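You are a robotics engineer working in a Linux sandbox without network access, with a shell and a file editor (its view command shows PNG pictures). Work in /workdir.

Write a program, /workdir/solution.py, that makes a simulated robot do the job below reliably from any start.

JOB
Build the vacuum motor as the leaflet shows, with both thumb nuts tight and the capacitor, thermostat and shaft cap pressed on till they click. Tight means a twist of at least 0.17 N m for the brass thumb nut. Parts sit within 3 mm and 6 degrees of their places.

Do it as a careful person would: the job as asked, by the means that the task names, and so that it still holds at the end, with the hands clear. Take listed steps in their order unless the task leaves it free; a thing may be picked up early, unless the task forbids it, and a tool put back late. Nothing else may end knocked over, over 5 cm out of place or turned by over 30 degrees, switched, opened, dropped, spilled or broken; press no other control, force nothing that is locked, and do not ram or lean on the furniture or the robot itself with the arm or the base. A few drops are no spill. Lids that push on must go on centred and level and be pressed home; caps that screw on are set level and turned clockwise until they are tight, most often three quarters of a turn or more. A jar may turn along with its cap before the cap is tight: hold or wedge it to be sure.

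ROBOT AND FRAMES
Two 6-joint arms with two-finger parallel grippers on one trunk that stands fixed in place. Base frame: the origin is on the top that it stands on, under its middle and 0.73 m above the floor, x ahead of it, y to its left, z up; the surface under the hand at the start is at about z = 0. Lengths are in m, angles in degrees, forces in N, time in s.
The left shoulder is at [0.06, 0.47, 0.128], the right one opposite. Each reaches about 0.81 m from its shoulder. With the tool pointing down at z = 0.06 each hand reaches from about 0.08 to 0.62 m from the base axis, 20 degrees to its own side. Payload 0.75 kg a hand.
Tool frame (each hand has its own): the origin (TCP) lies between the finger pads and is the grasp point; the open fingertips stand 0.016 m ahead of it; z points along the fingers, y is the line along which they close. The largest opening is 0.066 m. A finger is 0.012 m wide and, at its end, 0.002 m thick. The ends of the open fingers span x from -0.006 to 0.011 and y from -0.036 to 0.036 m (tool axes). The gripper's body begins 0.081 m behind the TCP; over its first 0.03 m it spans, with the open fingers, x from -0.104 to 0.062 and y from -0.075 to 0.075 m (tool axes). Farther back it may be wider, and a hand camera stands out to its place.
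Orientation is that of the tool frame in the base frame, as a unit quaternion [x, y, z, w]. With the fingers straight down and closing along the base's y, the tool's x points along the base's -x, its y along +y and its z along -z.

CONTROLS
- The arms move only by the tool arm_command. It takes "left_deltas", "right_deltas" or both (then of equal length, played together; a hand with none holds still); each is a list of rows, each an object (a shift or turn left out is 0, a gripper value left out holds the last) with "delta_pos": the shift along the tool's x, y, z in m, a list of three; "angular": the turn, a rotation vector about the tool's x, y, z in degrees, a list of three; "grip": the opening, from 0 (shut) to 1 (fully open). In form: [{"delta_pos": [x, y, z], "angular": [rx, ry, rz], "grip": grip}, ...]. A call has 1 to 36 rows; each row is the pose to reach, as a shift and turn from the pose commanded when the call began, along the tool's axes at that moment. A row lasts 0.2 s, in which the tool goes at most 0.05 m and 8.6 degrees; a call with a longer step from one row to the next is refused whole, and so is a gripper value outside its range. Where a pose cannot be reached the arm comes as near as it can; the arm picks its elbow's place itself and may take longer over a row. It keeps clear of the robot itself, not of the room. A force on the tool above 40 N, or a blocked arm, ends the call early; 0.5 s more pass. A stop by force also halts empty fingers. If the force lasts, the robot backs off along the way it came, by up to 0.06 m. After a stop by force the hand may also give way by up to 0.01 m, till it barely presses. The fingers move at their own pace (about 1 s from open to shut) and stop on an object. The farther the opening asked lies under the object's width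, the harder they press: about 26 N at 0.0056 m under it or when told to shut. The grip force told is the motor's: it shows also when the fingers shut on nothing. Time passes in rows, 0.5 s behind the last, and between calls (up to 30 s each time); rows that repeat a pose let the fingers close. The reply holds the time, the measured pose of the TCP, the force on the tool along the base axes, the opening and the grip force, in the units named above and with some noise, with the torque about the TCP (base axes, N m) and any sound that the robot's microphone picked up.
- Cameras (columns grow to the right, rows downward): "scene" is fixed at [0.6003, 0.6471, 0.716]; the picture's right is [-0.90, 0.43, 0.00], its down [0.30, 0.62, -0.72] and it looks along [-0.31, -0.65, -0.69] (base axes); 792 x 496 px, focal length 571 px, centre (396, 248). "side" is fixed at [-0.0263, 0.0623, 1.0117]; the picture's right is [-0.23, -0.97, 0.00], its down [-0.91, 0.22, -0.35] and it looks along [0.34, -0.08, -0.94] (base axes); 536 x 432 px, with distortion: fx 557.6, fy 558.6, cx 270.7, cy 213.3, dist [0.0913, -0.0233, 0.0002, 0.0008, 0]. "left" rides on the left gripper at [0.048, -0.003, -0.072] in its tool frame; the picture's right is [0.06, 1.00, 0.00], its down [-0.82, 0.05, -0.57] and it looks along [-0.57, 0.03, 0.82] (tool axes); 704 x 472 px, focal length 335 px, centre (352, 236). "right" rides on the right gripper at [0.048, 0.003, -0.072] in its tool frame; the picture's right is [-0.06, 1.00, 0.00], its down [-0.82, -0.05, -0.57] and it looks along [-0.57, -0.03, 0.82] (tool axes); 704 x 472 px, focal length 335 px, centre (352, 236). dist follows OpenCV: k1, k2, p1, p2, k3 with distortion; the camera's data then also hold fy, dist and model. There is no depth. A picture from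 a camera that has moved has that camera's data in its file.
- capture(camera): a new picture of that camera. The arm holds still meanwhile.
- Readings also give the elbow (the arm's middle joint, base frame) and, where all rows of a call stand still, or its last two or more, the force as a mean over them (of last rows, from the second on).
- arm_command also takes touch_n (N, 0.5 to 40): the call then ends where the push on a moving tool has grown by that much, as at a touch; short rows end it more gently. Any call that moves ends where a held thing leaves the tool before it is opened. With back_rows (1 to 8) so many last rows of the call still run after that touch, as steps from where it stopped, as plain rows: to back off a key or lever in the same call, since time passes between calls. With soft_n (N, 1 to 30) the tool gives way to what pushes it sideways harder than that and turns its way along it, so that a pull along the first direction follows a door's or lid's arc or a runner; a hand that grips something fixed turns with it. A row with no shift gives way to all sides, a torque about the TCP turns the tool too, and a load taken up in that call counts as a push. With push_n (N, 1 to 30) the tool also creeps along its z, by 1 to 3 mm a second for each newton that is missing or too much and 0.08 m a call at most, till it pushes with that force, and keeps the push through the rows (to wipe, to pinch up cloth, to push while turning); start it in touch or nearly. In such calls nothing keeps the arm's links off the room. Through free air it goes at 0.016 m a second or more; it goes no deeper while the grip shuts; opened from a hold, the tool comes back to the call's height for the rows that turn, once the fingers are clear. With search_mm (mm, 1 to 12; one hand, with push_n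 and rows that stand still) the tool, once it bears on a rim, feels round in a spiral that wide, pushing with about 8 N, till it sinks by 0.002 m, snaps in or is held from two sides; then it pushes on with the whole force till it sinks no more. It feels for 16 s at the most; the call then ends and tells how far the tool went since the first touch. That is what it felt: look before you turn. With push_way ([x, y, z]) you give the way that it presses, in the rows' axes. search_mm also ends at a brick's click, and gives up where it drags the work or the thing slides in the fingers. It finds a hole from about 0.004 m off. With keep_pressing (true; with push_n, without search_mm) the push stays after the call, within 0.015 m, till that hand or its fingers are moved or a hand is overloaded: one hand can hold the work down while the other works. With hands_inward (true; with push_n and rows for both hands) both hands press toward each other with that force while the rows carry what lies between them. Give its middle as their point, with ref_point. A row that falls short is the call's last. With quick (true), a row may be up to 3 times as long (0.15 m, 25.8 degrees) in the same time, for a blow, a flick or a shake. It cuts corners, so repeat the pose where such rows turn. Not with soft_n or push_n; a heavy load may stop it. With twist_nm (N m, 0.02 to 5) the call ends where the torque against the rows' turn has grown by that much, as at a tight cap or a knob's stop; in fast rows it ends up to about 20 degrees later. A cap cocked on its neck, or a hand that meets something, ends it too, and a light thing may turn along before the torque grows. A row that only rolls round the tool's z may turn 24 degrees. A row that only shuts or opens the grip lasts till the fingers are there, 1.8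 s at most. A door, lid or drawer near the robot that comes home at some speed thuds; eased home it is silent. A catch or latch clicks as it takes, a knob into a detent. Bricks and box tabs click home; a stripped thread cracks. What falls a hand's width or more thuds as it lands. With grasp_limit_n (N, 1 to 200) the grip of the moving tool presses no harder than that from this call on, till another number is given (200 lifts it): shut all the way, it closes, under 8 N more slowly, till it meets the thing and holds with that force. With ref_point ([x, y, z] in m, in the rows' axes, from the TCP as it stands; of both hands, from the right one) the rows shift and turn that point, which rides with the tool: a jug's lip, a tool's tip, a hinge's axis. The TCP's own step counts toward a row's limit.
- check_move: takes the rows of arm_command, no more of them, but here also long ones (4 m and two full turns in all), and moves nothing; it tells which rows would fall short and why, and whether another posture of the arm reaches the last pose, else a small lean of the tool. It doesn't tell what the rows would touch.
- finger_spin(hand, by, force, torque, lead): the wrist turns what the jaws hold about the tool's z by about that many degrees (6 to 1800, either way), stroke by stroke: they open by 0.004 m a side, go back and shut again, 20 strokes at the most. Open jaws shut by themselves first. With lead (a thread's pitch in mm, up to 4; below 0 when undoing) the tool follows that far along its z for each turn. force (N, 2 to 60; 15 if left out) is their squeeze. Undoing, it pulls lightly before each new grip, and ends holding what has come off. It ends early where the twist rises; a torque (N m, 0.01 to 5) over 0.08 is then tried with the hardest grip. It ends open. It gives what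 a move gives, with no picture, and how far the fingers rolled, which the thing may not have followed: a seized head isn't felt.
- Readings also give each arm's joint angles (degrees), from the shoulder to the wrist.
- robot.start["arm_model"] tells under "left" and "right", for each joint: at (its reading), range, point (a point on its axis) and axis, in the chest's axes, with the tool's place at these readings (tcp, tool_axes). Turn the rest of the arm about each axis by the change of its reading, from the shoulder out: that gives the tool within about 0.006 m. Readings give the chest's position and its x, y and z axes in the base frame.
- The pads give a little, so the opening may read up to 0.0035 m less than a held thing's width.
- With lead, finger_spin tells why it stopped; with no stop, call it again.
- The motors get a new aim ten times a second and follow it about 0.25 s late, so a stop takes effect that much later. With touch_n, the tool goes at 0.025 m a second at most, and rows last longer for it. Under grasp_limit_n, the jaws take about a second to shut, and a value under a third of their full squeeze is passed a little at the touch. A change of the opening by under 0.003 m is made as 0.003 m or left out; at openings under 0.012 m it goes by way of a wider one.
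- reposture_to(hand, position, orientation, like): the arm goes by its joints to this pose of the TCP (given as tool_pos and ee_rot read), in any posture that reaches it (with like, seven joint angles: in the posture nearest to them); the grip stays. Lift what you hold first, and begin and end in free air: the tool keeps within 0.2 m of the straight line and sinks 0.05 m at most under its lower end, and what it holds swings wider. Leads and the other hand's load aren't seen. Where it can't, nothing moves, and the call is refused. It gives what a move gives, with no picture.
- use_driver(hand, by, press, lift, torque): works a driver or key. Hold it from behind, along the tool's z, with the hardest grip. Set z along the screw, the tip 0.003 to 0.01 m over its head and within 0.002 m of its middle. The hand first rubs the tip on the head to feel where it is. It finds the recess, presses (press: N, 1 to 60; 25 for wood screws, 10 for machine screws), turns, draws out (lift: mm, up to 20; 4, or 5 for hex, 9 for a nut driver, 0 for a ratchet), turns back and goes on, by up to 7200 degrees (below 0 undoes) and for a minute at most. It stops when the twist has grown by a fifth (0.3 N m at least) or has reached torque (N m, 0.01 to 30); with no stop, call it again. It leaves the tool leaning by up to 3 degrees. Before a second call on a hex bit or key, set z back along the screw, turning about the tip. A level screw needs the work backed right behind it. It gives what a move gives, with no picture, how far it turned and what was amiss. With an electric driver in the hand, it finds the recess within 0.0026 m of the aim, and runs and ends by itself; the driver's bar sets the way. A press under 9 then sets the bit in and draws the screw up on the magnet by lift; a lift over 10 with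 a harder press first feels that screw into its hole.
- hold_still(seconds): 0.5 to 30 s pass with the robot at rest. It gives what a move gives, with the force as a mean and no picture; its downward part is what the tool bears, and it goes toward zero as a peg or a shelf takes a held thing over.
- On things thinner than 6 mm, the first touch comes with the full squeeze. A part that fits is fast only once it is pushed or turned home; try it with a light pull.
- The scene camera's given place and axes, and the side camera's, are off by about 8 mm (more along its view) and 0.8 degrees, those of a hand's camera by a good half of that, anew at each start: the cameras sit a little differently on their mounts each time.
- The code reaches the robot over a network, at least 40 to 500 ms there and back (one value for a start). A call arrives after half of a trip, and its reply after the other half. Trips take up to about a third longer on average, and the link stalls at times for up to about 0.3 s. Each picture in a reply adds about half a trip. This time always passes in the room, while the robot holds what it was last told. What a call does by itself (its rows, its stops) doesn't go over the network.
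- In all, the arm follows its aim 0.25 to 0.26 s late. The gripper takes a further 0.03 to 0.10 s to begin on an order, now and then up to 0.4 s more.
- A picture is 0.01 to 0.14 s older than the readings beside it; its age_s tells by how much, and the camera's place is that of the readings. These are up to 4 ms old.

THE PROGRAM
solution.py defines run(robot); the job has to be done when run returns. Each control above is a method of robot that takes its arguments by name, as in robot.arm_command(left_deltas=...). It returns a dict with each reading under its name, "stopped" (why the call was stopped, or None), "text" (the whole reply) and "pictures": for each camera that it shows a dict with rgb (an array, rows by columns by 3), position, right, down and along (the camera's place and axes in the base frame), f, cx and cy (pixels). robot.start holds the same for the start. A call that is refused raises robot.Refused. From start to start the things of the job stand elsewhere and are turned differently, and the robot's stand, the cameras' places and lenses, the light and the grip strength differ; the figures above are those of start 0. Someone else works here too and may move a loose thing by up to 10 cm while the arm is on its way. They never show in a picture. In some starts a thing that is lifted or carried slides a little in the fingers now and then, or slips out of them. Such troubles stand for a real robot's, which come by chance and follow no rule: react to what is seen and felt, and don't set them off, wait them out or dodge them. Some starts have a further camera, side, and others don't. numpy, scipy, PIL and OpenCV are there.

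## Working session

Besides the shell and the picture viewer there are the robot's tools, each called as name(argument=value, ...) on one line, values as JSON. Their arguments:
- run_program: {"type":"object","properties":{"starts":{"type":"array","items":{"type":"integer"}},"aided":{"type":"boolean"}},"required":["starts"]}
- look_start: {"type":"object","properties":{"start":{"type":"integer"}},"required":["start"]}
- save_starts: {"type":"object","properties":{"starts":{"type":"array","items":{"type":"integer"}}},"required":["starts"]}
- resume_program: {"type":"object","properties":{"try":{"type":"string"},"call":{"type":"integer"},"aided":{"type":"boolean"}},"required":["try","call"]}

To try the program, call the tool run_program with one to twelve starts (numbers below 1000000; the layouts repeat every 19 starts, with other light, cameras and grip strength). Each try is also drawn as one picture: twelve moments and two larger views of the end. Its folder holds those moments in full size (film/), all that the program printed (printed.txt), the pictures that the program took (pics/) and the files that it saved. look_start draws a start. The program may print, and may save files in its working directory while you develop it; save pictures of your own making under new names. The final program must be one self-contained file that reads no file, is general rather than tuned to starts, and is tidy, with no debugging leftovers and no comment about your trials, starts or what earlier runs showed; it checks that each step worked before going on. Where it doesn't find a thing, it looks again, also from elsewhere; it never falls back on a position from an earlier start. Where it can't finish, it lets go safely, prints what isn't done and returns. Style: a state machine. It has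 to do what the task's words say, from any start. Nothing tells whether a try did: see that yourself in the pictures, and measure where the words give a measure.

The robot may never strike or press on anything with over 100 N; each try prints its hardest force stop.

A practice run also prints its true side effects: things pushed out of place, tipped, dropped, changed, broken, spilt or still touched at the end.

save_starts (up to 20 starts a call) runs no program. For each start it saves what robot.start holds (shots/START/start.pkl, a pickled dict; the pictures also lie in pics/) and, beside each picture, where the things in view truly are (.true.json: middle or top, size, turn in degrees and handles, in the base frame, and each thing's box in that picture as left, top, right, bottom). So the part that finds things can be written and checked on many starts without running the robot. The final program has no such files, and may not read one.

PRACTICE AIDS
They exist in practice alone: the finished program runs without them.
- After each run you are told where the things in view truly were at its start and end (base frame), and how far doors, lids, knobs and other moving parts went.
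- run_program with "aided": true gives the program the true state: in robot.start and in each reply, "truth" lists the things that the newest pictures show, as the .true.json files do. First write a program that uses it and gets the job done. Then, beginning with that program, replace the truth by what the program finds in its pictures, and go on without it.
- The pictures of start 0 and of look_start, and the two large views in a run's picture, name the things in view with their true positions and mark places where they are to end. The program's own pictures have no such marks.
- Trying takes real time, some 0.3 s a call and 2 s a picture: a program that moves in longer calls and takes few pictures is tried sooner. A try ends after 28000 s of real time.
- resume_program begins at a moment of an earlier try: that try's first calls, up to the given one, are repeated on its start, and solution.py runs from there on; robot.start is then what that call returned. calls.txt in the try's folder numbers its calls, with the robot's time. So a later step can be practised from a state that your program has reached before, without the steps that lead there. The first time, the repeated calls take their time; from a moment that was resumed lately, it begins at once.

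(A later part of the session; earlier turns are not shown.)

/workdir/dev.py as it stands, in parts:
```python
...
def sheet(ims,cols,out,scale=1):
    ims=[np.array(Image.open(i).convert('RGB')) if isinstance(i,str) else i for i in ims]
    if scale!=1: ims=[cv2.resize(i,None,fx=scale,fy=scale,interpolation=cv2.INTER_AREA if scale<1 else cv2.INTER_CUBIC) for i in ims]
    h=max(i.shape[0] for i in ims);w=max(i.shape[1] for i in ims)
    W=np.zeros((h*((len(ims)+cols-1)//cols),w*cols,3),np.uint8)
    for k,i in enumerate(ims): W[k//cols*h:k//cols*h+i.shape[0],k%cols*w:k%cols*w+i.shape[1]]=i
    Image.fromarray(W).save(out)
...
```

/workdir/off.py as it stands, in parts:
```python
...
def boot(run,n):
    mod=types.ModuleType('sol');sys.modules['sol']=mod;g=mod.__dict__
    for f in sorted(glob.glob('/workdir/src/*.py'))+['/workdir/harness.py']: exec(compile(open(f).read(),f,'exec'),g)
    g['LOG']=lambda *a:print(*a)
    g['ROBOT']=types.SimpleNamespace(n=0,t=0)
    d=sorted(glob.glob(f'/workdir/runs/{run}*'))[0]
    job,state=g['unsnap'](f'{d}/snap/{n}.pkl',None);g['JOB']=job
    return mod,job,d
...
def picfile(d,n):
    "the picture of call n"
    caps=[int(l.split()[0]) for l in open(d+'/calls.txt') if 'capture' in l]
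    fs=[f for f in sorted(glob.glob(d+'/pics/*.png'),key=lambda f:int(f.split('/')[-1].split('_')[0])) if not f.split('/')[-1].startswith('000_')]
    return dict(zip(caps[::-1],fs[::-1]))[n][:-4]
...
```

```bash
cd /workdir && cat src/90_job.py; cat harness.py exp.py build.sh lg.sh
```

```text
# ---------------------------------------------------------------- the job

SURVEY = [(0.24, 0.42, 0.22, -10), (0.37, 0.40, 0.22, -5), (0.37, 0.22, 0.235, 3), (0.33, 0.07, 0.235, 7),
          (0.22, 0.05, 0.235, 0), (0.12, 0.07, 0.23, 0), (0.11, 0.24, 0.22, -5), (0.24, 0.24, 0.225, -10)]
HOUSING_VIEWS = [(0.28, 12, 0, 0), (0.25, 22, 0, 85), (0.25, 28, 50, 0), (0.34, 42, 0, 0), (0.25, 28, -50, 0),
                 (0.25, 22, 0, -85), (0.23, 32, 0, -150)]
ATTEMPTS = 6


class Job:
    """The state machine: each state is a method that returns the next one. Trouble in any state leads to recover."""

    def __init__(self, robot):
        self.robot = robot
        self.arms = [Arm(robot, name) for name in ("left", "right")]
        self.scene = Scene(self.arms)
        self.todo, self.unseen, self.troubles = list(STEPS), [], []
        self.thing = self.goal = self.move = self.carry = self.seat = self.sweep = None
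        self.gates, self.tours, self.moves, self.turned, self.released = [], 0, 0, 0, False

    def run(self, state):
        while state:
            try:
                state = state()
            except (Trouble, self.robot.Refused) as trouble:
                self.troubles.append(str(trouble))
                state = self.recover if len(self.troubles) < ATTEMPTS + 3 else self.report

    @property
    def step(self):
        return self.todo[0]

    # ------------------------------------------------------------ going and looking

    def go(self, arm, tool, opening=OPENING):
        """Takes a hand, with what it holds, through free air to a pose; returns False if there is no way."""
        carry = self.carry if self.carry and self.carry.arm is arm else None
        load = carry and (carry.kind.shape, carry.held)
        legs = self.scene.route(arm, tool, carry.grasp.width if carry else max(opening, arm.width), load)
        for leg in legs or ():
            arm.follow(leg, 0.03 if carry else 0.04, None if carry else opening)
        return legs is not None

    def park(self, arm):
        home = pose(tool_axes(0, 0), (0.25, arm.side * 0.42, 0.25))
        if np.linalg.norm(gap(arm.tool, home)[:3]) > 0.03 and not self.go(arm, home):
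            raise Trouble("there is no way to the arm's resting place")

    def view(self, arm, tools):
        """A picture from the first of the poses that the hand can get to, or None."""
        obstacles = self.scene.obstacles()
        for tool in tools:
            if arm.reaches(tool) and min(self.scene.clearance(tool, OPENING, obstacles)) > 0.02 and self.go(arm, tool):
                return arm.look()
        return None

    def tour(self, arm):
        """Pictures of the arm's half of the bench; no two tours take them from the same places."""
        aside = 0.03 * about(Z, 137.5 * self.tours)[:, 0] * (self.tours > 0)
        turned = 20 * math.sin(2 * self.tours)
        pictures = [self.view(arm, [pose(tool_axes(lean, turned), aside + (x, arm.side * y, z + up)) for up in (0, 0.025, 0.05)])
                    for x, y, z, lean in SURVEY]
        return [picture for picture in pictures if picture]

    def watch(self):
        """Looks at the held part and its goal with both hands."""
        carry = self.carry
        carry.drift(0.3)
        own, other = carry.arm.look(), self.scene.other(carry.arm).look()
        carry.check(own)
        if not any([carry.watch(own), carry.watch(other)]):
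            raise Trouble("the motor is not where it was")

    def let_go(self, opening, rise):
        arm, self.carry = self.carry.arm, None
        arm.grip(opening)
        arm.glide(shift(z=rise) @ arm.tool, pace=0.015)

    def lay(self, site, frame):
        """Leaves the held part on the bench."""
        carry, arm = self.carry, self.carry.arm
        if not self.go(arm, shift(z=0.035) @ carry.tool_for(frame, carry.grasp.frame)):
            raise Trouble("there is no way to the part's resting place")
        carry.check(arm.look())
        tool = carry.tool_for(frame)
        arm.glide(shift(z=0.008) @ tool, pace=0.01)
        arm.glide(shift(z=-0.004) @ tool, pace=0.004, free=False)
        arm.relax()
        self.thing = Thing(carry.kind, carry.part)
        self.scene.things.append(self.thing)
        self.let_go(site.opening(carry.grasp), site.rise)

    # ------------------------------------------------------------ states: finding

    def survey(self):
        """Looks over the bench with both hands, and learns the arms' errors from views of the housing."""
        scene, overview, close_ups = self.scene, [], []
        for arm in self.arms[::-1]:
            arm.jump(pose(tool_axes(10, -arm.side * 30), (0.28, arm.side * 0.3, 0.27)))
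            self.park(arm)
        for arm in self.arms:
            pictures = self.tour(arm)
            arm.find_fingers(pictures)
            overview += pictures
            deck = find_deck(overview, scene) if scene.housing is None else apply(scene.housing, DECK * MM * Z)
            for distance, lean, aside, roll in HOUSING_VIEWS:
                axes = tool_axes(lean, heading(deck - arm.shoulder) + arm.side * aside, arm.side * roll)
                picture = self.view(arm, [viewpoint(arm, deck, distance, axes)])
                if picture:
                    close_ups.append(picture)
                    if scene.housing is None:
                        scene.put_housing(sight_housing(picture, scene, deck))
            self.park(arm)
        self.tours += 1
        if len(scene.calibrate(close_ups)) < 6:
            self.scene = Scene(self.arms)
            raise Trouble("the housing was not found")
        scene.mat = find_mat(overview)
        return self.choose if self.take_stock(overview) else self.search

    def search(self):
        """Looks over the bench anew, a second time from other places if a part is missing."""
        pictures = []
        for _ in range(2):
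            for arm in self.arms:
                pictures += self.tour(arm)
                self.park(arm)
            self.tours += 1
            self.scene.find_motor(pictures)
            if self.take_stock(pictures):
                break
        kind = self.step.kind
        if self.released and sum(thing.kind is kind for thing in self.scene.things) < sum(step.kind is kind for step in self.todo):
            self.unseen.append(kind.name)
            return self.tick_off
        self.released = False
        return self.choose

    def take_stock(self, pictures):
        """Finds the loose parts in pictures; returns whether all are there."""
        stock = {kind: sum(step.kind is kind for step in self.todo) if kind.grips else 1 for kind in KINDS.values()}
        self.scene.things = spot(pictures, self.scene, stock)
        return sum(bool(thing.kind.grips) for thing in self.scene.things) == len(self.todo)

    # ------------------------------------------------------------ states: fetching

    def choose(self):
        """Picks the part for the next step."""
        goal = apply(self.scene.housing @ self.step.place, np.zeros(3))
        things = [thing for thing in self.scene.things if thing.kind is self.step.kind]
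        if not things:
            raise Trouble("the part was not found")
        self.thing, self.moves = min(things, key=lambda thing: np.linalg.norm(thing.centre - goal)), 0
        return self.plan

    def plan(self):
        """Plans the part's next move: to the motor, or to a place where it can be taken with a better grasp."""
        self.goal, self.moves = self.step.site(self.scene, self.thing), self.moves + 1
        self.move = next_move(self.scene, self.thing, self.goal)
        if self.move is None or self.moves > 12:
            raise Trouble("no grasp was found")
        return self.approach

    def approach(self):
        """Looks at the part from near by and from over it; plans anew if it lies otherwise than was thought."""
        scene, move, thing, arm = self.scene, self.move, self.thing, self.move.arm
        self.park(scene.other(arm))
        over = shift(z=move.source.rise) @ move.start @ move.grasp.frame
        near = self.view(arm, [viewpoint(arm, thing.centre, away + thing.kind.shape.radius, over[:3, :3]) for away in (0.15, 0.2)])
        if not self.go(arm, over):
            raise Trouble("there is no way to the part")
        pictures = [picture for picture in (near, arm.look()) if picture]
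        seen = spot(pictures, scene, {thing.kind: 1}, thing)
        found = seen and sharpened(seen[0], with_odds(pictures[-1], scene))
        if not found or found.quality < 0.3:
            raise Trouble("the part is not where it was")
        self.thing = scene.things[scene.things.index(thing)] = found
        if thing.kind.shape is CAPACITOR:
            self.read_print(pictures, thing)
        start = thing.kind.nearest_twin(found.frame, move.start)
        if np.linalg.norm(found.centre - thing.centre) > 0.008 or np.linalg.norm(gap(start, move.start)[3:]) > 0.12:
            return self.plan
        move.start = start
        return self.grasp

    def read_print(self, pictures, before):
        """Finds the capacitor's printed end, from the side if need be."""
        scene, thing, arm = self.scene, self.thing, self.move.arm
        thing.mark = before.mark * (before.frame[:3, 2] @ thing.frame[:3, 2]) + sum(print_on_top(picture, scene, thing) for picture in pictures)
        if abs(thing.mark) < 0.04:
            over, cloud = arm.tool, apply(thing.frame, CAPACITOR.cloud[::9])
            views = lookout(scene, arm, cloud, scene.bodies(), scene.obstacles(), [thing.frame[:3, 0], thing.frame[:3, 2]])
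            for first in (0, 4, 8):
                picture = abs(thing.mark) < 0.04 and self.view(arm, views[first:first + 4])
                thing.mark += print_on_top(picture, scene, thing) if picture else 0
            self.go(arm, over)
        if thing.mark < 0:
            thing.frame, thing.mark = thing.frame @ thing.kind.over, -thing.mark

    def grasp(self):
        """Takes the part, lifts it and looks how it sits in the fingers."""
        move, arm = self.move, self.move.arm
        tool = move.start @ move.grasp.frame
        up = unit(Z - tool[2, 1] * tool[:3, 1])
        arm.glide(shift(*up * 0.025) @ tool, grip=move.source.opening(move.grasp))
        arm.glide(shift(*up * 0.008) @ tool, pace=0.008)
        arm.glide(tool, pace=0.005, free=False)
        arm.relax()
        arm.grip(0)
        self.scene.things.remove(self.thing)
        self.carry = Carry(self.scene, move)
        arm.glide(shift(z=0.035) @ tool, pace=0.01)
        self.carry.check(arm.look())
        return self.bring if move.target is self.goal else self.put_down

    def put_down(self):
        """Leaves the part where it can be taken with a better grasp."""
        mark = self.thing.mark
        self.lay(self.move.target, self.move.end)
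        self.thing.mark = mark
        return self.plan

    # ------------------------------------------------------------ states: fitting

    def bring(self):
        """Holds the part over its place, and the other hand's camera beside it."""
        scene, move, carry, step = self.scene, self.move, self.carry, self.step
        arm, helper = move.arm, scene.other(move.arm)
        self.seat, self.gates = shift(z=-step.drop) @ inverse(scene.housing) @ move.end, list(step.gates)
        height, mates = self.gates[0]
        carry.aim_at(shift(z=height) @ self.seat, mates)
        if not self.go(arm, shift(z=HOVER) @ carry.tool_for(carry.goal, move.grasp.frame)):
            raise Trouble("there is no way to the motor")
        lowest = shift(z=-HOVER - height) @ arm.tool
        obstacles = np.vstack([scene.obstacles(), arm.cloud(), arm.cloud(lowest), apply(carry.part, carry.kind.shape.cloud)])
        target = apply(carry.goal, post(0, 0, 0.008, 0.002, 0.015))
        views = lookout(scene, helper, target, hand_at(arm.tool, move.grasp.width) + scene.bodies(), obstacles,
                        [target.mean(0) - (arm.tool @ arm.mount)[:3, 3]])
        if not any(self.go(helper, tool) for tool in views[:8]):
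            raise Trouble("the other hand finds no view")
        return self.insert

    def insert(self):
        """Takes the part through its next gate; where it meets a rim, tries places round about."""
        carry, arm = self.carry, self.carry.arm
        height, mates = self.gates[0]
        carry.aim_at(shift(z=height) @ self.seat, mates)
        self.watch()
        arm.glide(carry.tool_at(0.010), pace=0.008)
        self.watch()
        for attempt in range(16):
            aside = 0.0005 * math.sqrt(attempt) * about(Z, 137.5 * attempt)[:2, 0]
            arm.glide(carry.tool_at(0.004, aside), pace=0.004)
            if carry.sink(-0.004, aside, 0.0018):
                del self.gates[0]
                return self.insert if self.gates else self.lower
            arm.glide(carry.tool_at(0.010, aside), pace=0.008, free=False)
            if attempt % 3 == 2:
                self.watch()
        raise Trouble("the part does not go in")

    def lower(self):
        """Takes the part down to its seat, or a nut to the start of its thread."""
        carry, arm, step = self.carry, self.carry.arm, self.step
        aside, slack = carry.offset[:2, 3], {"rest": 0.004, "click": 0.006, "screw": 0.005}[step.ending]
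        bottom = -THREAD_START - 0.002 if step.ending == "screw" else step.drop - step.gates[-1][0] - 0.002
        for attempt in range(6):
            stages = np.arange(bottom, carry.offset[2, 3] - 0.004, 0.015)[:0:-1]
            if all(carry.sink(stage, aside, 0.004) for stage in stages) and carry.sink(bottom, aside, slack):
                return {"rest": self.release, "click": self.click, "screw": self.centre}[step.ending]
            aside = aside / 2 + 0.001 * about(Z, 137.5 * attempt)[:2, 0]
            arm.glide(carry.tool_at(min(carry.offset[2, 3] + 0.006, -0.001), aside), pace=0.004, free=False)
            self.watch()
        raise Trouble("the part sticks on its way down")

    def click(self):
        """Presses harder and harder until the part is heard to click."""
        carry, arm = self.carry, self.carry.arm
        for force in (12, 17, 22, 27, 32, 36):
            if not arm.clicked:
                arm.press(carry.tool_at(-self.step.gates[-1][0], carry.offset[:2, 3]), force)
        if not arm.clicked:
            raise Trouble("the part does not click")
        return self.release

    def centre(self):
        """Sets the wrist's axis on that of the nut, and finds how far the hand can roll."""
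        scene, carry, arm = self.scene, self.carry, self.carry.arm
        wide = carry.grasp.width + 0.006
        arm.relax()
        arm.grip(wide)
        wrist = arm.wrist_at(arm.tool)
        axes = swing(wrist[:3, 2], -carry.spot[:3, 2]) @ wrist[:3, :3]
        arm.glide(pose(axes, carry.goal[:3, 3] - axes[:, 2] * TIP[2]) @ inverse(wrist) @ arm.tool, pace=0.003)
        obstacles, self.sweep, self.turned = scene.obstacles(), [], 0
        for way in SIDES:
            joints = arm.joints
            for _ in range(18):
                further = joints + way * 5 * np.eye(6)[5]
                if abs(further[5]) < 163 and min(scene.clearance(arm.tool_at(further), wide, obstacles)) > 0.0015:
                    joints = further
            self.sweep.append(joints[5] + way * 2)
        return self.screw

    def screw(self):
        """Runs the nut down by one stroke, with a grip so light that it slips once the nut has landed."""
        arm, width = self.carry.arm, self.carry.grasp.width
        self.turned += np.ptp(self.sweep)
        try:
            arm.stroke(*self.sweep, width + 0.006, width - 0.003)
        except Slip:
            return self.tighten
        if arm.width < width - 0.0027:
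            raise Trouble("the nut is not between the fingers")
        return self.tighten if arm.twist > 0.11 or self.turned > 2500 else self.screw

    def tighten(self):
        """Turns on in small steps with the hardest grip until the twist is well over what counts as tight."""
        arm, (start, end), most = self.carry.arm, self.sweep, 0
        for _ in range(5):
            with contextlib.suppress(Slip):
                arm.stroke(start, start + 2, self.carry.grasp.width + 0.006, 0)
                while arm.aim[5] < end - 1 and most < FULL_TWIST:
                    arm.send(arm.rolled(arm.aim, min(arm.aim[5] + 3 + 30 * (FULL_TWIST - arm.twist), end)) * 3)
                    most = max(most, arm.twist)
            self.turned += arm.aim[5] - start
            if most > LEAST_TWIST:
                return self.release
            if most < 0.11 and self.turned < 2500:
                return self.screw
        raise Trouble("the nut does not get tight")

    def release(self):
        self.carry.arm.relax()
        self.released = True
        self.let_go(self.goal.opening(self.move.grasp), self.goal.rise)
        return self.inspect

    def inspect(self):
        """Checks that the part sits in its place, from further places if it is not seen at once."""
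        scene, shape, arm = self.scene, self.step.kind.shape, self.move.arm
        if any([scene.shows(each.look(), shape, self.seat) for each in self.arms]):
            return self.tick_off
        self.park(scene.other(arm))
        views = lookout(scene, arm, apply(scene.housing @ self.seat, shape.cloud[::9]), scene.bodies(), scene.obstacles())
        for first in (0, 6, 12):
            picture = self.view(arm, views[first:first + 6])
            if picture and scene.shows(picture, shape, self.seat):
                return self.tick_off
        raise Trouble("the part is not seen in its place")

    def tick_off(self):
        self.scene.built.append((self.todo.pop(0).kind.shape, self.seat))
        self.scene.failed.clear()
        self.troubles, self.released = [], False
        for arm in self.arms:
            arm.sounds.clear()
        return self.choose if self.todo else self.retire

    # ------------------------------------------------------------ states: mending and ending

    def recover(self):
        """Gets the hands out of the work, lays back what is held, and starts the step afresh with a new look."""
        carry, move = self.carry, self.move
        if move:
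            self.scene.failed.append((move.arm, move.grasp))
        if carry and (self.turned or not carry.holds or len(self.troubles) > ATTEMPTS):
            self.let_go(min(carry.grasp.width + 0.008, OPENING), carry.way_up(self.step) + 0.03)
        elif carry:
            carry.arm.glide(shift(z=carry.way_up(self.step)) @ carry.arm.tool, pace=0.008, free=False)
            self.park(self.scene.other(carry.arm))
            self.lay(move.source, move.start)
        self.move, self.gates, self.turned = None, [], 0
        for arm in self.arms:
            self.park(arm)
            arm.jump(arm.tool)
            arm.sounds.clear()
        return self.report if len(self.troubles) >= ATTEMPTS else self.survey if self.scene.housing is None else self.search

    def retire(self):
        for arm in self.arms:
            self.park(arm)
        return self.report

    def report(self):
        if self.todo:
            print(f"Stopped, since {self.troubles[-1]}. Not fitted: {', '.join(step.kind.name for step in self.todo)}.")
        else:
            print("The motor is built.")
        if self.unseen:
            print(f"Fitted, but not seen in place afterwards: {', '.join(self.unseen)}.")


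def run(robot):
    job = Job(robot)
    job.run(job.survey)


# ======== DEV HARNESS
import pickle, io, os, time, traceback, json
np.set_printoptions(precision=1, suppress=True, linewidth=200)
class Proxy:
    def __init__(s, r, n=0): s._r, s.n, s.t, s.start, s.Refused = r, n, 0, r.start, r.Refused
    def __getattr__(s, k):
        f = getattr(s._r, k)
        def call(**kw):
            s.n += 1; out = f(**kw); s.t = out.get('t', s.t); s.last = out
            odd = [l for l in out['text'].split('\n') if not re.match(r't:|left_|right_|chest |(left|right) joints allow', l)]
            if k != 'capture' and (out.get('stopped') or odd): LOG('  !', k, out.get('stopped'), odd)
            return out
        return call
def _shared():
    d = {}
    for k, v in list(globals().items()):
        if isinstance(v, (Shape, Hull)) or (isinstance(v, type) and k[0].isupper() and v.__module__ == Job.__module__): d['g:' + k] = v
    for i, v in enumerate(RODS): d[f'r:{i}'] = v
    for k, v in KINDS.items(): d['k:' + k] = v
    for i, v in enumerate(STEPS): d[f's:{i}'] = v
    return d
def _new(cls): return cls.__new__(cls)
def snapshot(obj, path):
    ids = {id(v): k for k, v in _shared().items()}; ids[id(_new)] = 'new'
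    class P(pickle.Pickler):
        def persistent_id(s, o):
            if isinstance(o, Proxy): return 'robot'
            if isinstance(o, Picture): return 'none'
            return ids.get(id(o))
        def reducer_override(s, o):
            if id(type(o)) in ids and not isinstance(o, BaseException):
                st = dict(o.__dict__)
                if isinstance(o, Site): st.update(known={}, stances={})
                if isinstance(o, Arm): st['reply'] = {k: v for k, v in st['reply'].items() if k != 'pictures'}
                return _new, (type(o),), st
            return NotImplemented
    with open(path, 'wb') as f: P(f).dump(obj)
def unsnap(path, robot):
    d = {**_shared(), 'robot': robot, 'none': None, 'new': _new}
    class U(pickle.Unpickler):
        def persistent_load(s, k): return d[k]
    return U(open(path, 'rb')).load()
_log = []
def LOG(*a):
    with open('log.txt', 'a') as f: print(ROBOT.n, f'{ROBOT.t:.0f}s', *a, file=f)
def mm(v): return np.round(np.asarray(v) * 1e3, 1)
def show_pose(F): return f'{mm(F[:3,3])} {np.round(np.degrees(turn_vector(F[:3,:3])),1)}'
def draw(picture, bodies, name):
    k = 2; im = cv2.resize(picture.rgb, None, fx=k, fy=k, interpolation=cv2.INTER_CUBIC)
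    for j, (mem, fr, scr) in enumerate(bodies):
        P, T = visible_edges(picture, mem, fr, scr, limit=1500); uv = picture.project(apply(fr, P))
        for u, v in (uv[picture.in_view(uv)] + .5) * k - .5:
            cv2.circle(im, (int(round(u * 16)), int(round(v * 16))), 11, [(255, 0, 255), (0, 255, 255)][j % 2], -1, cv2.LINE_AA, 4)
    os.makedirs('dbg', exist_ok=True); cv2.imwrite(f'dbg/{name}.jpg', im[..., ::-1])
_fal = fit_and_learn; _drawn = [None, []]
def fit_and_learn(picture, members, predict, doubt, noise, **o):
    out = _fal(picture, members, predict, doubt, noise, **o)
    if len(doubt) < 30:
        if _drawn[0] is not picture: _drawn[:] = picture, []
        _drawn[1].append((members, out[0].frame, o.get('screens', ())))
        draw(picture, _drawn[1], f'{ROBOT.n:04d}_{picture.arm.name}')
        LOG(f'    fit {picture.arm.name[0]} n{len(members)} {out[0].score:.2f} shown {out[0].shown:.2f} d', mm(gap(predict(np.zeros(len(doubt))), out[0].frame)[:3]))
    return out
_sharp = sharpened
def sharpened(s, v):
    o = _sharp(s, v); draw(o.view, [([(o.kind.shape, np.eye(4))], inverse(o.view.camera) @ o.frame, ())], f'{ROBOT.n:04d}_{o.view.arm.name}')
    LOG(f'    seen {o.kind.name} q{o.quality:.2f} at', mm(o.centre), 'was', mm(s.centre), f'tilt {angle_between(o.frame[:3,2],Z):.0f}'); return o
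def wrap_state(name):
    f = getattr(Job, name)
    def g(self):
        os.makedirs('snap', exist_ok=True); snapshot((self, name), f'snap/{ROBOT.n}.pkl') if not os.path.exists(f'snap/{ROBOT.n}.pkl') else None
        LOG(name.upper(), self.todo[0].kind.name if self.todo else '', f'cpu{time.process_time():.0f}')
        if STOP(self, name): raise KeyboardInterrupt
        try: out = f(self)
        except (Trouble, ROBOT.Refused) as t: LOG('  TROUBLE', t); print('TROUBLE', ROBOT.n, self.todo[0].kind.name if self.todo else '', name, t); raise
        if name == 'tighten': LOG(f'   twist {self.carry.arm.twist:.2f} turned {self.turned:.0f} sweep {np.ptp(self.sweep):.0f}')
        if name == 'plan' and self.move: mv = self.move; LOG('  move', mv.arm.name, 'lean', mv.grasp.lean, mv.grasp.grip, f'cost {mv.cost:.1f}', 'goal' if mv.target is self.goal else mm(mv.end[:3, 3]))
        return out
    g.__name__ = name; setattr(Job, name, g)
_glide, _press, _watch = Arm.glide, Arm.press, Job.watch
def state_of(a):
    r = a.reply; c = JOB.carry
    return (f"off {show_pose(c.offset)} " if c and c.members and c.arm is a else '') + f"F{r[a.name+'_contact_force']} M{r[a.name+'_moment']} w{a.width*1e3:.1f} {r['stopped'] or ''} {a.sounds or ''}"
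def glide(a, goal, **o):
    out = _glide(a, goal, **o); g = gap(goal @ shift(*TIP), a.tool @ shift(*TIP))
    LOG('   glide', a.name[0], 'miss', mm(g[:3]), np.degrees(g[3:]).round(1), state_of(a)); return out
def press(a, goal, force, **o):
    out = _press(a, goal, force, **o); LOG('   press', force, state_of(a)); return out
def watch(job):
    out = _watch(job); c = job.carry; LOG('  WATCH', show_pose(c.offset), 'play', show_pose(c.play), 'held', show_pose(c.grasp.frame @ c.held)); return out
_send = Arm.send
def send(a, aims, grip=None):
    q0, a0, sag = a.joints.copy(), a.aim.copy(), a.sag.copy(); out = _send(a, aims, grip); r = a.reply
    with open('sends.pkl', 'ab') as f: pickle.dump((ROBOT.n, a.name, q0, a0, np.array(aims), a.joints.copy(), sag, r[a.name + '_contact_force'], r[a.name + '_moment'], ROBOT.t, out), f)
    return out
Arm.send = send
_shove, _stroke, _shows, _check, _pot = Arm.shove, Arm.stroke, Scene.shows, Carry.check, print_on_top
_send2 = Arm.send
def send2(a, aims, grip=None):
    _send2(a, aims, grip)
    if JOB.turned and len(aims) == 3: LOG(f'   turn {a.aim[5]-JOB.sweep[0]:.0f} tw{a.twist:.2f}')
Arm.send = send2
def shove(a, goal): _shove(a, goal); LOG('   shove', state_of(a))
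def stroke(a, *p):
    _stroke(a, *p); w = inverse(JOB.carry.goal) @ a.wrist_at(a.tool) @ shift(z=TIP[2]); LOG(f'   stroke {JOB.turned:.0f} tips{mm(w[:3,3])} tw{a.twist:.2f} w{a.width*1e3:.1f}')
_fit = fit; _last = [None]
def fit(*a, **o): _last[0] = (_fit(*a, **o), a); return _last[0][0]
def shows(sc, picture, shape, seat):
    out = _shows(sc, picture, shape, seat); f, a = _last[0]
    if len(a[1]) == 1:
        _drawn[1].append((a[1], f.frame, a[4])); draw(picture, _drawn[1], f'{ROBOT.n:04d}_{picture.arm.name}')
        LOG(f'  SHOWS {picture.arm.name[0]} {out} {f.score:.2f} shown {f.shown:.2f}', show_pose(inverse(a[2] @ shift(*shape.centre)) @ f.frame @ shift(*shape.centre)))
    else: LOG(f'  SHOWS {picture.arm.name[0]} no motor {f.score:.2f} shown {f.shown:.2f}')
    return out
def check(c, picture):
    before = c.held; _check(c, picture); LOG('  CHECK held', show_pose(c.grasp.frame @ c.held), f'w{c.arm.width*1e3:.1f}', 'SLID' if np.linalg.norm(gap(before @ shift(*c.kind.shape.centre), c.held @ shift(*c.kind.shape.centre))[:3]) > 0.0025 else '')
def print_on_top(*a): o = _pot(*a); LOG(f'   print {o:.3f}'); return o
Arm.shove, Arm.stroke, Scene.shows, Carry.check = shove, stroke, shows, check
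Arm.glide, Arm.press, Job.watch = glide, press, watch
def STOP(job, name): return False
def PREP(job): pass
def run(robot):
    global ROBOT, JOB
    src = open('/workdir/src/90_job.py').read().split('--- states', 1)[1]
    names = set(re.findall(r'def (\w+)\(self\):', src)) & (set(re.findall(r'self\.(\w+)\b(?!\()', open('/workdir/src/90_job.py').read())) | {'survey'})
    for name in names: wrap_state(name)
    try:
        if robot.start['t'] > 0.5:
            d, n = open('/workdir/resume.txt').read().split(); ROBOT = Proxy(robot, int(n))
            job, state = unsnap(f'/workdir/runs/{d}/snap/{n}.pkl', ROBOT)
        else:
            ROBOT = Proxy(robot); job, state = Job(ROBOT), 'survey'
        JOB = job; PREP(job)
        job.run(getattr(job, state))
    except KeyboardInterrupt: pass
    except Exception: LOG(traceback.format_exc()); print(traceback.format_exc()[-400:])
    print('calls', ROBOT.n, 't', ROBOT.t)
def PREP(job):
    for k,v in dict(unseen=[],troubles=[],tours=1,moves=0,turned=0,released=False).items(): vars(job).setdefault(k,v)
    vars(job.scene).setdefault('failed',[])
    for t in job.scene.things: vars(t).setdefault('mark',0)
#!/bin/bash
# build.sh [extra files]: concatenates src and extras into solution.py
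cd /workdir; cat src/*.py "$@" > solution.py; python3 -m py_compile solution.py && wc -l solution.py
#!/bin/bash
# lg.sh run [from] [to] [pattern to exclude]: compact log; glides only while near the motor
grep -v "${4:- fit }" $(ls -d /workdir/runs/$1*|head -1)/log.txt | awk -v a=${2:-0} -v b=${3:-99999} '($1+0>=a && $1+0<=b) || $1+0==0' | grep -v 'glide . miss[^o]*$\|PLAN\|APPROACH\|GRASP\|CHOOSE\|SCREW\|TICK\|INSPECT\|LOWER\|RELEASE' | sed 's/  */ /g;s/\[ /[/g;s/ \]/]/g;s/glide . miss.* off /off /;s/ play \[0. 0. 0.\] \[0. 0. 0.\]//;s/ M\[[^]]*\]//' | cut -c1-${W:-170}
```

```bash
cd /workdir && ls runs/030_start2 runs/030_start2/film runs/030_start2/dbg | head -120; ls runs | tail -40
```

```text
runs/030_start2:
calls.txt
dbg
film
film.png
log.txt
pics
printed.txt
sends.pkl
snap
solution.py

runs/030_start2/dbg:
0753_right.jpg
0760_right.jpg
0765_left.jpg
0765_right.jpg
0768_left.jpg
0768_right.jpg
0782_left.jpg
0782_right.jpg
0796_left.jpg
0796_right.jpg
0810_left.jpg
0810_right.jpg
0824_left.jpg
0824_right.jpg
0838_left.jpg
0838_right.jpg
0847_right.jpg
0893_right.jpg
0900_right.jpg
0906_left.jpg
0906_right.jpg
0909_left.jpg
0909_right.jpg
0913_left.jpg
0913_right.jpg
0916_left.jpg
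0916_right.jpg
0924_left.jpg
0925_right.jpg
0930_right.jpg
0937_right.jpg
0943_left.jpg
0943_right.jpg
0946_left.jpg
0946_right.jpg
0956_right.jpg
0961_right.jpg
0965_right.jpg
0969_right.jpg
0976_right.jpg
0978_right.jpg
0988_left.jpg
0993_right.jpg
1033_right.jpg
1040_right.jpg
1043_right.jpg
1051_left.jpg
1057_right.jpg
1064_right.jpg
1067_right.jpg
1078_left.jpg
1085_left.jpg
1090_left.jpg
1090_right.jpg
1093_left.jpg
1093_right.jpg
1101_left.jpg
1102_right.jpg

runs/030_start2/film:
00_1270s.png
01_1337s.png
02_1411s.png
03_1565s.png
04_1648s.png
05_1736s.png
06_1827s.png
07_1926s.png
08_2032s.png
09_2259s.png
10_2378s.png
11_2440s.png
008_start10
008_start2
008_start3
008_start4
008_start5
008_start6
008_start7
008_start8
008_start9
009_start11
009_start12
009_start13
009_start14
009_start15
009_start16
009_start17
009_start18
010_start2
011_start2
012_start2
013_start2
014_start2
015_start2
016_start2
017_start2
018_start2
019_start2
019_start4
019_start8
020_start2
021_start2
022_start2
023_start2
024_start2
025_start2
026_start2
027_start2
028_start2
029_start2
030_start2
```

```bash
cd /workdir && cat dbg.py; python3 dbg.py 030 3 0.45 765 768 782 906 2>&1 | tail -3
```

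```text
# python3 dbg.py run cols scale n1 n2 ...
from dev import *
import sys
d=sorted(glob.glob(f'runs/{sys.argv[1]}*'))[0];ims=[]
for n in sys.argv[4:]:
    f=glob.glob(f'{d}/dbg/{int(n):04d}_*.jpg')
    if f: im=np.array(Image.open(f[0]).convert('RGB'))
    else: im=cv2.resize(np.array(Image.open(glob.glob(f'{d}/pics/{int(n):03d}_*.png')[0]).convert('RGB')),None,fx=2,fy=2)
    im=np.ascontiguousarray(im[:720,304:1104]);cv2.putText(im,n,(10,50),0,1.6,(255,255,0),3);ims.append(im)
sheet(ims,int(sys.argv[2]),'v/a.png',float(sys.argv[3]))
```

View /workdir/runs/030_start2/film.png

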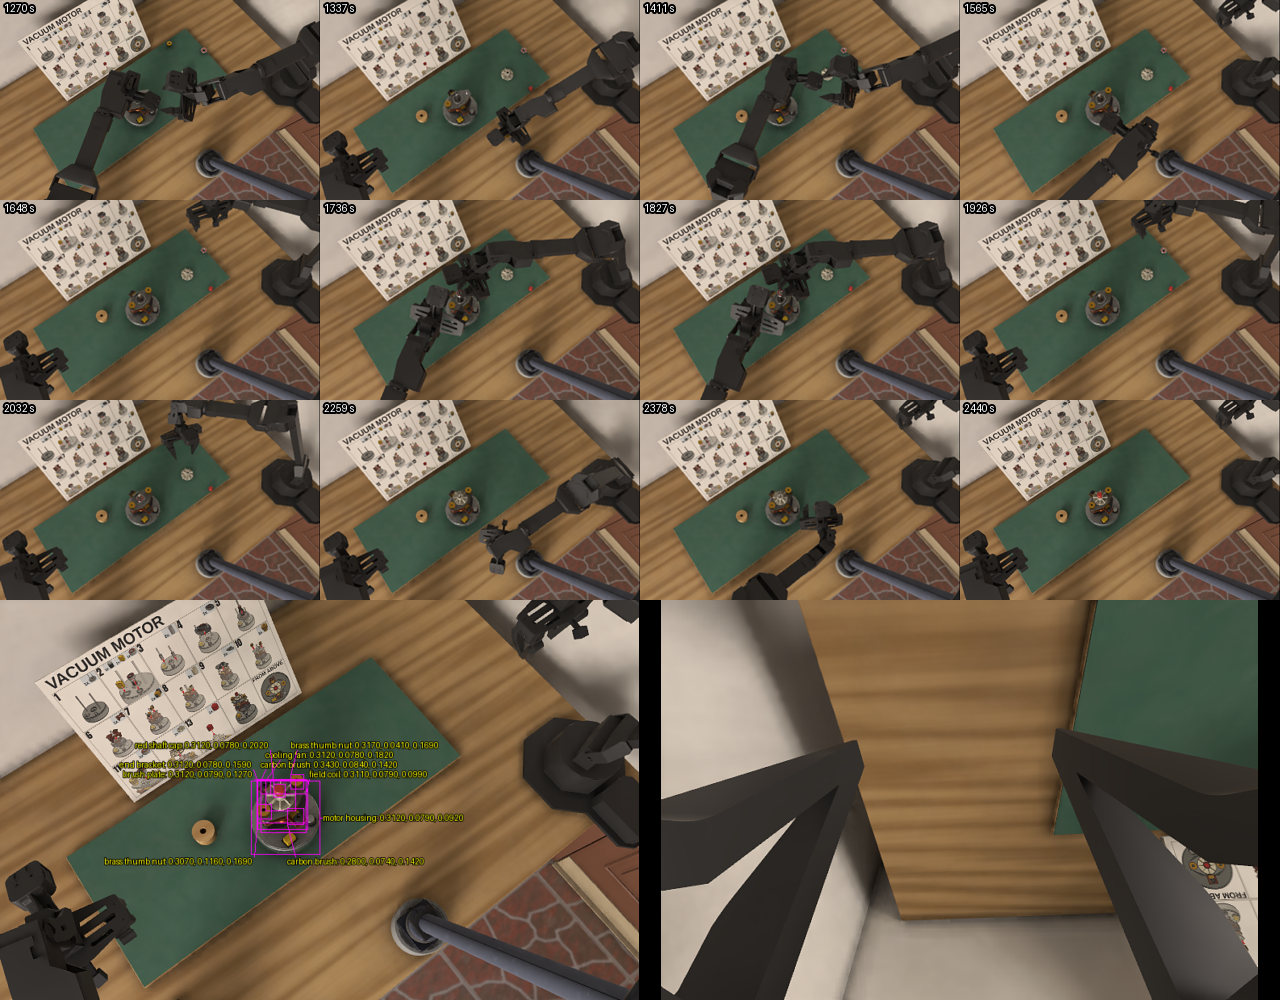

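```bash
cd /workdir && W=150 ./lg.sh 029 | tail -75
```

```text
574 0s TIGHTEN thumb nut cpu2
575 1279s stroke 2160 tips[1.1 1.3 0.7] tw0.10 w20.6
583 1291s twist 0.37 turned 2208 sweep 120
587 1296s SHOWS l True 0.73 shown 1.00 [1.3 -0.3 -0.7] [0.1 -0.4 -0.]
588 1296s SHOWS r True 0.61 shown 1.00 [-0.7 0.2 0.3] [0.2 -0.2 -0.]
588 1296s move right lean 10 (0, 17, 90, 22) cost 0.9 [136. 0. 0.]
593 1308s seen thumb nut q1.56 at [483.7 -181.7 24.2] was [483.8 -181.6 24.] tilt 0
600 1320s CHECK held [2.3 -0.1 0.8] [-0.1 0.6 -0.] w20.6 
600 1320s PUT_DOWN thumb nut cpu4
602 1329s CHECK held [2.5 -0.1 0.7] [-0. 0.7 -0.] w20.6 
607 1340s move left lean 0 (0, 17, 90, 22) cost 1.4 goal
612 1353s seen thumb nut q1.22 at [136.7 -2.8 7.6] was [136.6 -2.4 8.5] tilt 0
619 1365s CHECK held [-1.5 -0. 1.9] [-0.1 1. 0.] w20.4 
619 1365s BRING thumb nut cpu6
622 1376s INSERT thumb nut cpu7
624 1376s CHECK held [-1.5 0. 1.9] [-0.1 1.1 0.] w20.4 
624 1376s WATCH [-1.9 -0.6 13.] [0.1 0. -0.3] play [-0. -0. -0.] [0. 0. -0.] held [-1.5 0. 1.9] [-0.1 1.1 0.]
625 1381s off [0.5 0.3 14.5] [0.1 -0.8 -0.2] F[-8.4, 14.1, -7.0] w20.4 
627 1381s CHECK held [-1.7 0. 1.9] [0. 1.5 -0.] w20.4 
627 1381s WATCH [1.3 0.1 15.2] [0.1 -0.5 -0.3] play [-0.1 0. -0.] [0. 0. -0.] held [-1.7 0. 2.1] [0. 1.6 -0.]
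628 1385s off [-1.3 -0.3 0.5] [-0.1 0.5 -0.3] F[4.4, -7.6, -0.9] w20.4 
629 1387s off [-0.5 -0.2 -5.8] [-0. 0.3 -0.3] F[6.3, -12.2, 2.1] w20.4 
630 1388s off [-0.3 -0.1 -9.3] [-0. 0.3 -0.3] F[9.1, -16.7, 3.7] w20.4 
630 1388s CENTRE thumb nut cpu10
633 1393s off [-6.2 -0. -7.5] [0. 1.6 -0.3] F[-1.8, 1.3, 0.0] w28.4 
634 1397s stroke 0 tips[-1.3 1.4 1.3] tw0.10 w21.2
635 1402s stroke 94 tips[-1.5 1.4 0.4] tw0.04 w21.2
636 1406s stroke 188 tips[-1.8 2.3 -0.9] tw0.07 w20.8
637 1411s stroke 282 tips[-1.3 1.1 -1.3] tw0.06 w20.8
638 1415s stroke 376 tips[-1.4 1.3 -1.5] tw0.06 w20.8
639 1420s stroke 470 tips[-1.5 1.6 -0.9] tw0.01 w20.8
640 1424s stroke 564 tips[-1.6 1.6 -1.3] tw0.05 w20.8
641 1429s stroke 658 tips[-1.5 1. -1.9] tw0.03 w20.8
642 1433s stroke 752 tips[-1.7 1.4 -2.1] tw0.07 w20.8
643 1437s stroke 846 tips[-1.6 0.9 -2.8] tw0.04 w20.8
644 1442s stroke 940 tips[-2. 1.9 -2.7] tw0.03 w20.8
645 1447s stroke 1034 tips[-1.9 1.6 -2.6] tw0.06 w20.8
646 1451s stroke 1128 tips[-1.6 0.9 -3.2] tw0.04 w20.8
647 1455s stroke 1222 tips[-1.7 1.2 -1.6] tw0.03 w20.8
648 1460s stroke 1316 tips[-1.6 0.7 -1.8] tw-0.01 w20.8
649 1464s stroke 1410 tips[-1.8 1.3 -1.9] tw-0.02 w20.8
650 1468s stroke 1504 tips[-1.7 1.2 -1.5] tw0.04 w20.8
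651 1473s stroke 1598 tips[-1.7 0.8 -1.7] tw0.04 w20.8
652 1477s stroke 1692 tips[-1.6 0.8 -1.8] tw0.06 w20.8
653 1482s stroke 1786 tips[-1.7 1.6 -3.] tw0.08 w20.8
654 1486s stroke 1880 tips[-1.5 1.3 -2.5] tw0.01 w20.8
655 1490s stroke 1974 tips[-1.5 1.1 -2.7] tw0.05 w20.8
656 1495s stroke 2068 tips[-1.7 1.1 -1.7] tw0.07 w20.8
657 1499s stroke 2162 tips[-2.2 4.1 -2.1] tw0.06 w20.6
658 1504s ! arm_command stopped in row 14 (left hand): the held thing left the tool; the commanded pose is now the measured one ['stopped in row 14 (l
658 1504s TROUBLE the arm was stopped
658 1504s RECOVER thumb nut cpu10
664 1519s SEARCH thumb nut cpu10
734 1639s TROUBLE the part was not found
734 1639s RECOVER thumb nut cpu46
736 1662s SEARCH thumb nut cpu46
800 1769s TROUBLE the part was not found
800 1769s RECOVER thumb nut cpu74
802 1788s SEARCH thumb nut cpu74
870 1905s TROUBLE the part was not found
870 1905s RECOVER thumb nut cpu108
872 1928s SEARCH thumb nut cpu108
940 2043s TROUBLE the part was not found
940 2043s RECOVER thumb nut cpu139
942 2063s SEARCH thumb nut cpu139
1004 2174s TROUBLE the part was not found
1004 2174s RECOVER thumb nut cpu170
1006 2195s REPORT thumb nut cpu170
```

View /workdir/v/a.png

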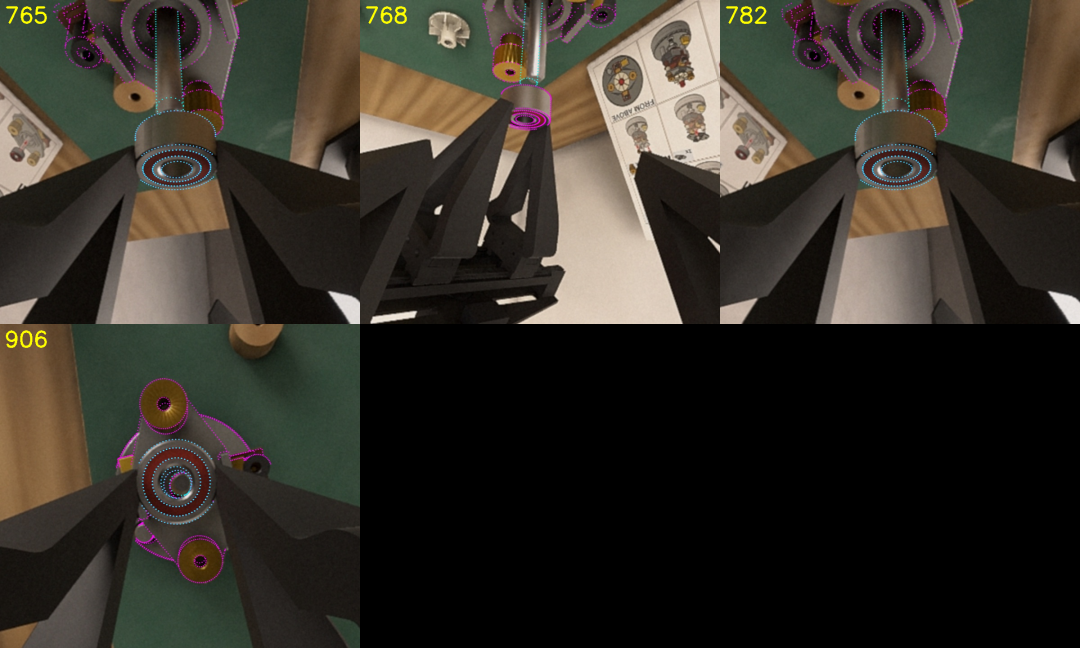

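```bash
cd /workdir && cat t26.py off.py; python3 t26.py 029 654 658;  python3 t26.py 030 658 668; grep -n "^65[6-9]\|^66[0-8]" runs/030_start2/calls.txt | cut -c1-300
```

```text
from dev import *
import sys
def sends(run):
    out=[]
    with open(glob.glob(f'runs/{run}*')[0]+'/sends.pkl','rb') as f:
        while 1:
            try: out.append(pickle.load(f))
            except EOFError: return out
np.set_printoptions(precision=2)
if __name__=='__main__':
  lo,hi=int(sys.argv[2]),int(sys.argv[3])
  for n,name,q0,a0,aims,q1,sag,F,M,t,ok in sends(sys.argv[1]):
    if lo<=n<=hi:
        seq=np.vstack([a0,aims]);d=np.diff(seq,axis=0);last=np.array([next((x for x in d[::-1,j] if abs(x)>1e-6),0) for j in range(6)])
        print(n,name[0],len(aims),'dq',(q1-q0).round(1).tolist(),'last',''.join('+-'[int(x<0)] if x else '0' for x in last),'aim-q',(aims[-1]-q1).round(2).tolist())
"offline: load src+harness, restore a snapshot"
from dev import *
import sys,types
def boot(run,n):
    mod=types.ModuleType('sol');sys.modules['sol']=mod;g=mod.__dict__
    for f in sorted(glob.glob('/workdir/src/*.py'))+['/workdir/harness.py']: exec(compile(open(f).read(),f,'exec'),g)
    g['LOG']=lambda *a:print(*a)
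    g['ROBOT']=types.SimpleNamespace(n=0,t=0)
    d=sorted(glob.glob(f'/workdir/runs/{run}*'))[0]
    job,state=g['unsnap'](f'{d}/snap/{n}.pkl',None);g['JOB']=job
    return mod,job,d
def picture(m,job,d,name,width=None):
    f=glob.glob(f'{d}/pics/{name}*.png')[0][:-4];a=job.arms['right' in f.split('/')[-1]]
    p=m.Picture(load(f),a);p.joints=a.backward(p.read@m.inverse(a.nominal_mount));p.width=width or a.width
    return a.mask_fingers(p)
def picfile(d,n):
    "the picture of call n"
    caps=[int(l.split()[0]) for l in open(d+'/calls.txt') if 'capture' in l]
    fs=[f for f in sorted(glob.glob(d+'/pics/*.png'),key=lambda f:int(f.split('/')[-1].split('_')[0])) if not f.split('/')[-1].startswith('000_')]
    return dict(zip(caps[::-1],fs[::-1]))[n][:-4]
def pic(m,job,d,n,width=None):
    f=picfile(d,n);a=job.arms['right' in f.split('/')[-1]]
    p=m.Picture(load(f),a);p.joints=a.backward(p.read@m.inverse(a.nominal_mount));p.width=width or a.width
    return a.mask_fingers(p)
654 l 14 dq [0.0, -0.0, -0.0, -0.1, -0.0, 0.2] last 00000+ aim-q [0.12, -1.66, -0.52, -0.62, 0.11, 0.08]
655 l 14 dq [-0.0, 0.0, 0.0, 0.0, -0.0, 0.1] last 00000+ aim-q [0.14, -1.67, -0.55, -0.63, 0.14, -0.01]
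656 l 14 dq [-0.1, -0.0, -0.1, 0.1, 0.2, -0.4] last 00000+ aim-q [0.2, -1.63, -0.42, -0.73, -0.01, 0.39]
657 l 14 dq [0.3, -0.0, 0.1, 0.0, 0.0, 0.3] last 00000+ aim-q [-0.14, -1.61, -0.53, -0.76, -0.02, 0.05]
659 l 10 dq [-1.3, -0.1, 0.1, -0.5, 0.6, -91.2] last 00000+ aim-q [1.32, -0.71, -0.56, 0.52, -0.47, -0.62]
660 l 3 dq [0.1, -0.1, 0.2, 0.3, 0.1, 13.3] last 00000+ aim-q [1.17, -0.64, -0.71, 0.23, -0.59, 1.37]
661 l 3 dq [0.2, 0.0, -0.0, -0.1, 0.0, 5.5] last 00000+ aim-q [1.01, -0.64, -0.66, 0.32, -0.62, 1.41]
662 l 3 dq [0.1, -0.0, 0.1, 0.0, -0.1, 4.1] last 00000+ aim-q [0.92, -0.61, -0.74, 0.29, -0.56, 2.02]
663 l 3 dq [0.1, 0.0, -0.0, 0.0, 0.0, 3.1] last 00000+ aim-q [0.86, -0.62, -0.72, 0.28, -0.59, 2.12]
664 l 3 dq [0.1, 0.1, -0.2, 0.0, 0.1, 3.1] last 00000+ aim-q [0.77, -0.74, -0.47, 0.26, -0.72, 2.35]
665 l 1 dq [0.0, -0.1, 0.1, 0.0, -0.1, 0.5] last ----+- aim-q [-0.01, -0.79, -0.62, -0.01, 0.17, -0.49]
666 l 1 dq [0.0, -0.1, 0.1, -0.0, -0.0, -0.3] last 000000 aim-q [-0.02, -0.72, -0.72, -0.0, 0.2, -0.17]
667 l 5 dq [-0.0, 0.9, -7.4, 0.0, 6.4, 0.2] last ++-+++ aim-q [0.02, 0.19, -1.69, 0.01, 0.78, -0.14]
656:656 1494.8 s arm_command
657:657 1499.0 s arm_command
658:658 1503.7 s arm_command
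659:659 1507.1 s arm_command
660:660 1508.7 s arm_command
661:661 1510.4 s arm_command
662:662 1511.9 s arm_command
663:663 1513.5 s arm_command
664:664 1515.1 s arm_command
665:665 1516.3 s arm_command
666:666 1517.7 s arm_command
667:667 1519.7 s arm_command
668:668 1520.1 s capture
```

```bash
cd /workdir && cat > t30.py <<'E'
from off import *
m,job,d=boot('030',658)
ims=[]
for n in (668,669,673,675,677):
    f=picfile(d,n);im=np.array(Image.open(f+'.png').convert('RGB'));cv2.putText(im,str(n),(10,30),0,1,(255,255,0),2);ims.append(im)
d29=glob.glob('runs/029*')[0]
for n in (626,627):
    f=picfile(d29,n);im=np.array(Image.open(f+'.png').convert('RGB'));cv2.putText(im,str(n),(10,30),0,1,(255,255,0),2);ims.append(im)
sheet(ims,3,'v/a.png',0.7)
E
python3 t30.py; ls runs/029*/film; cat runs/029*/printed.txt | tail -5
```

```text
00_1179s.png
01_1245s.png
02_1311s.png
03_1381s.png
04_1455s.png
05_1532s.png
06_1698s.png
07_1788s.png
08_1883s.png
09_1990s.png
10_2097s.png
11_2195s.png
TROUBLE 870 thumb nut choose the part was not found
TROUBLE 940 thumb nut choose the part was not found
TROUBLE 1004 thumb nut choose the part was not found
Stopped, since the part was not found. Not fitted: thumb nut, bearing, fan, shaft cap.
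calls 1006 t 2195.1
```

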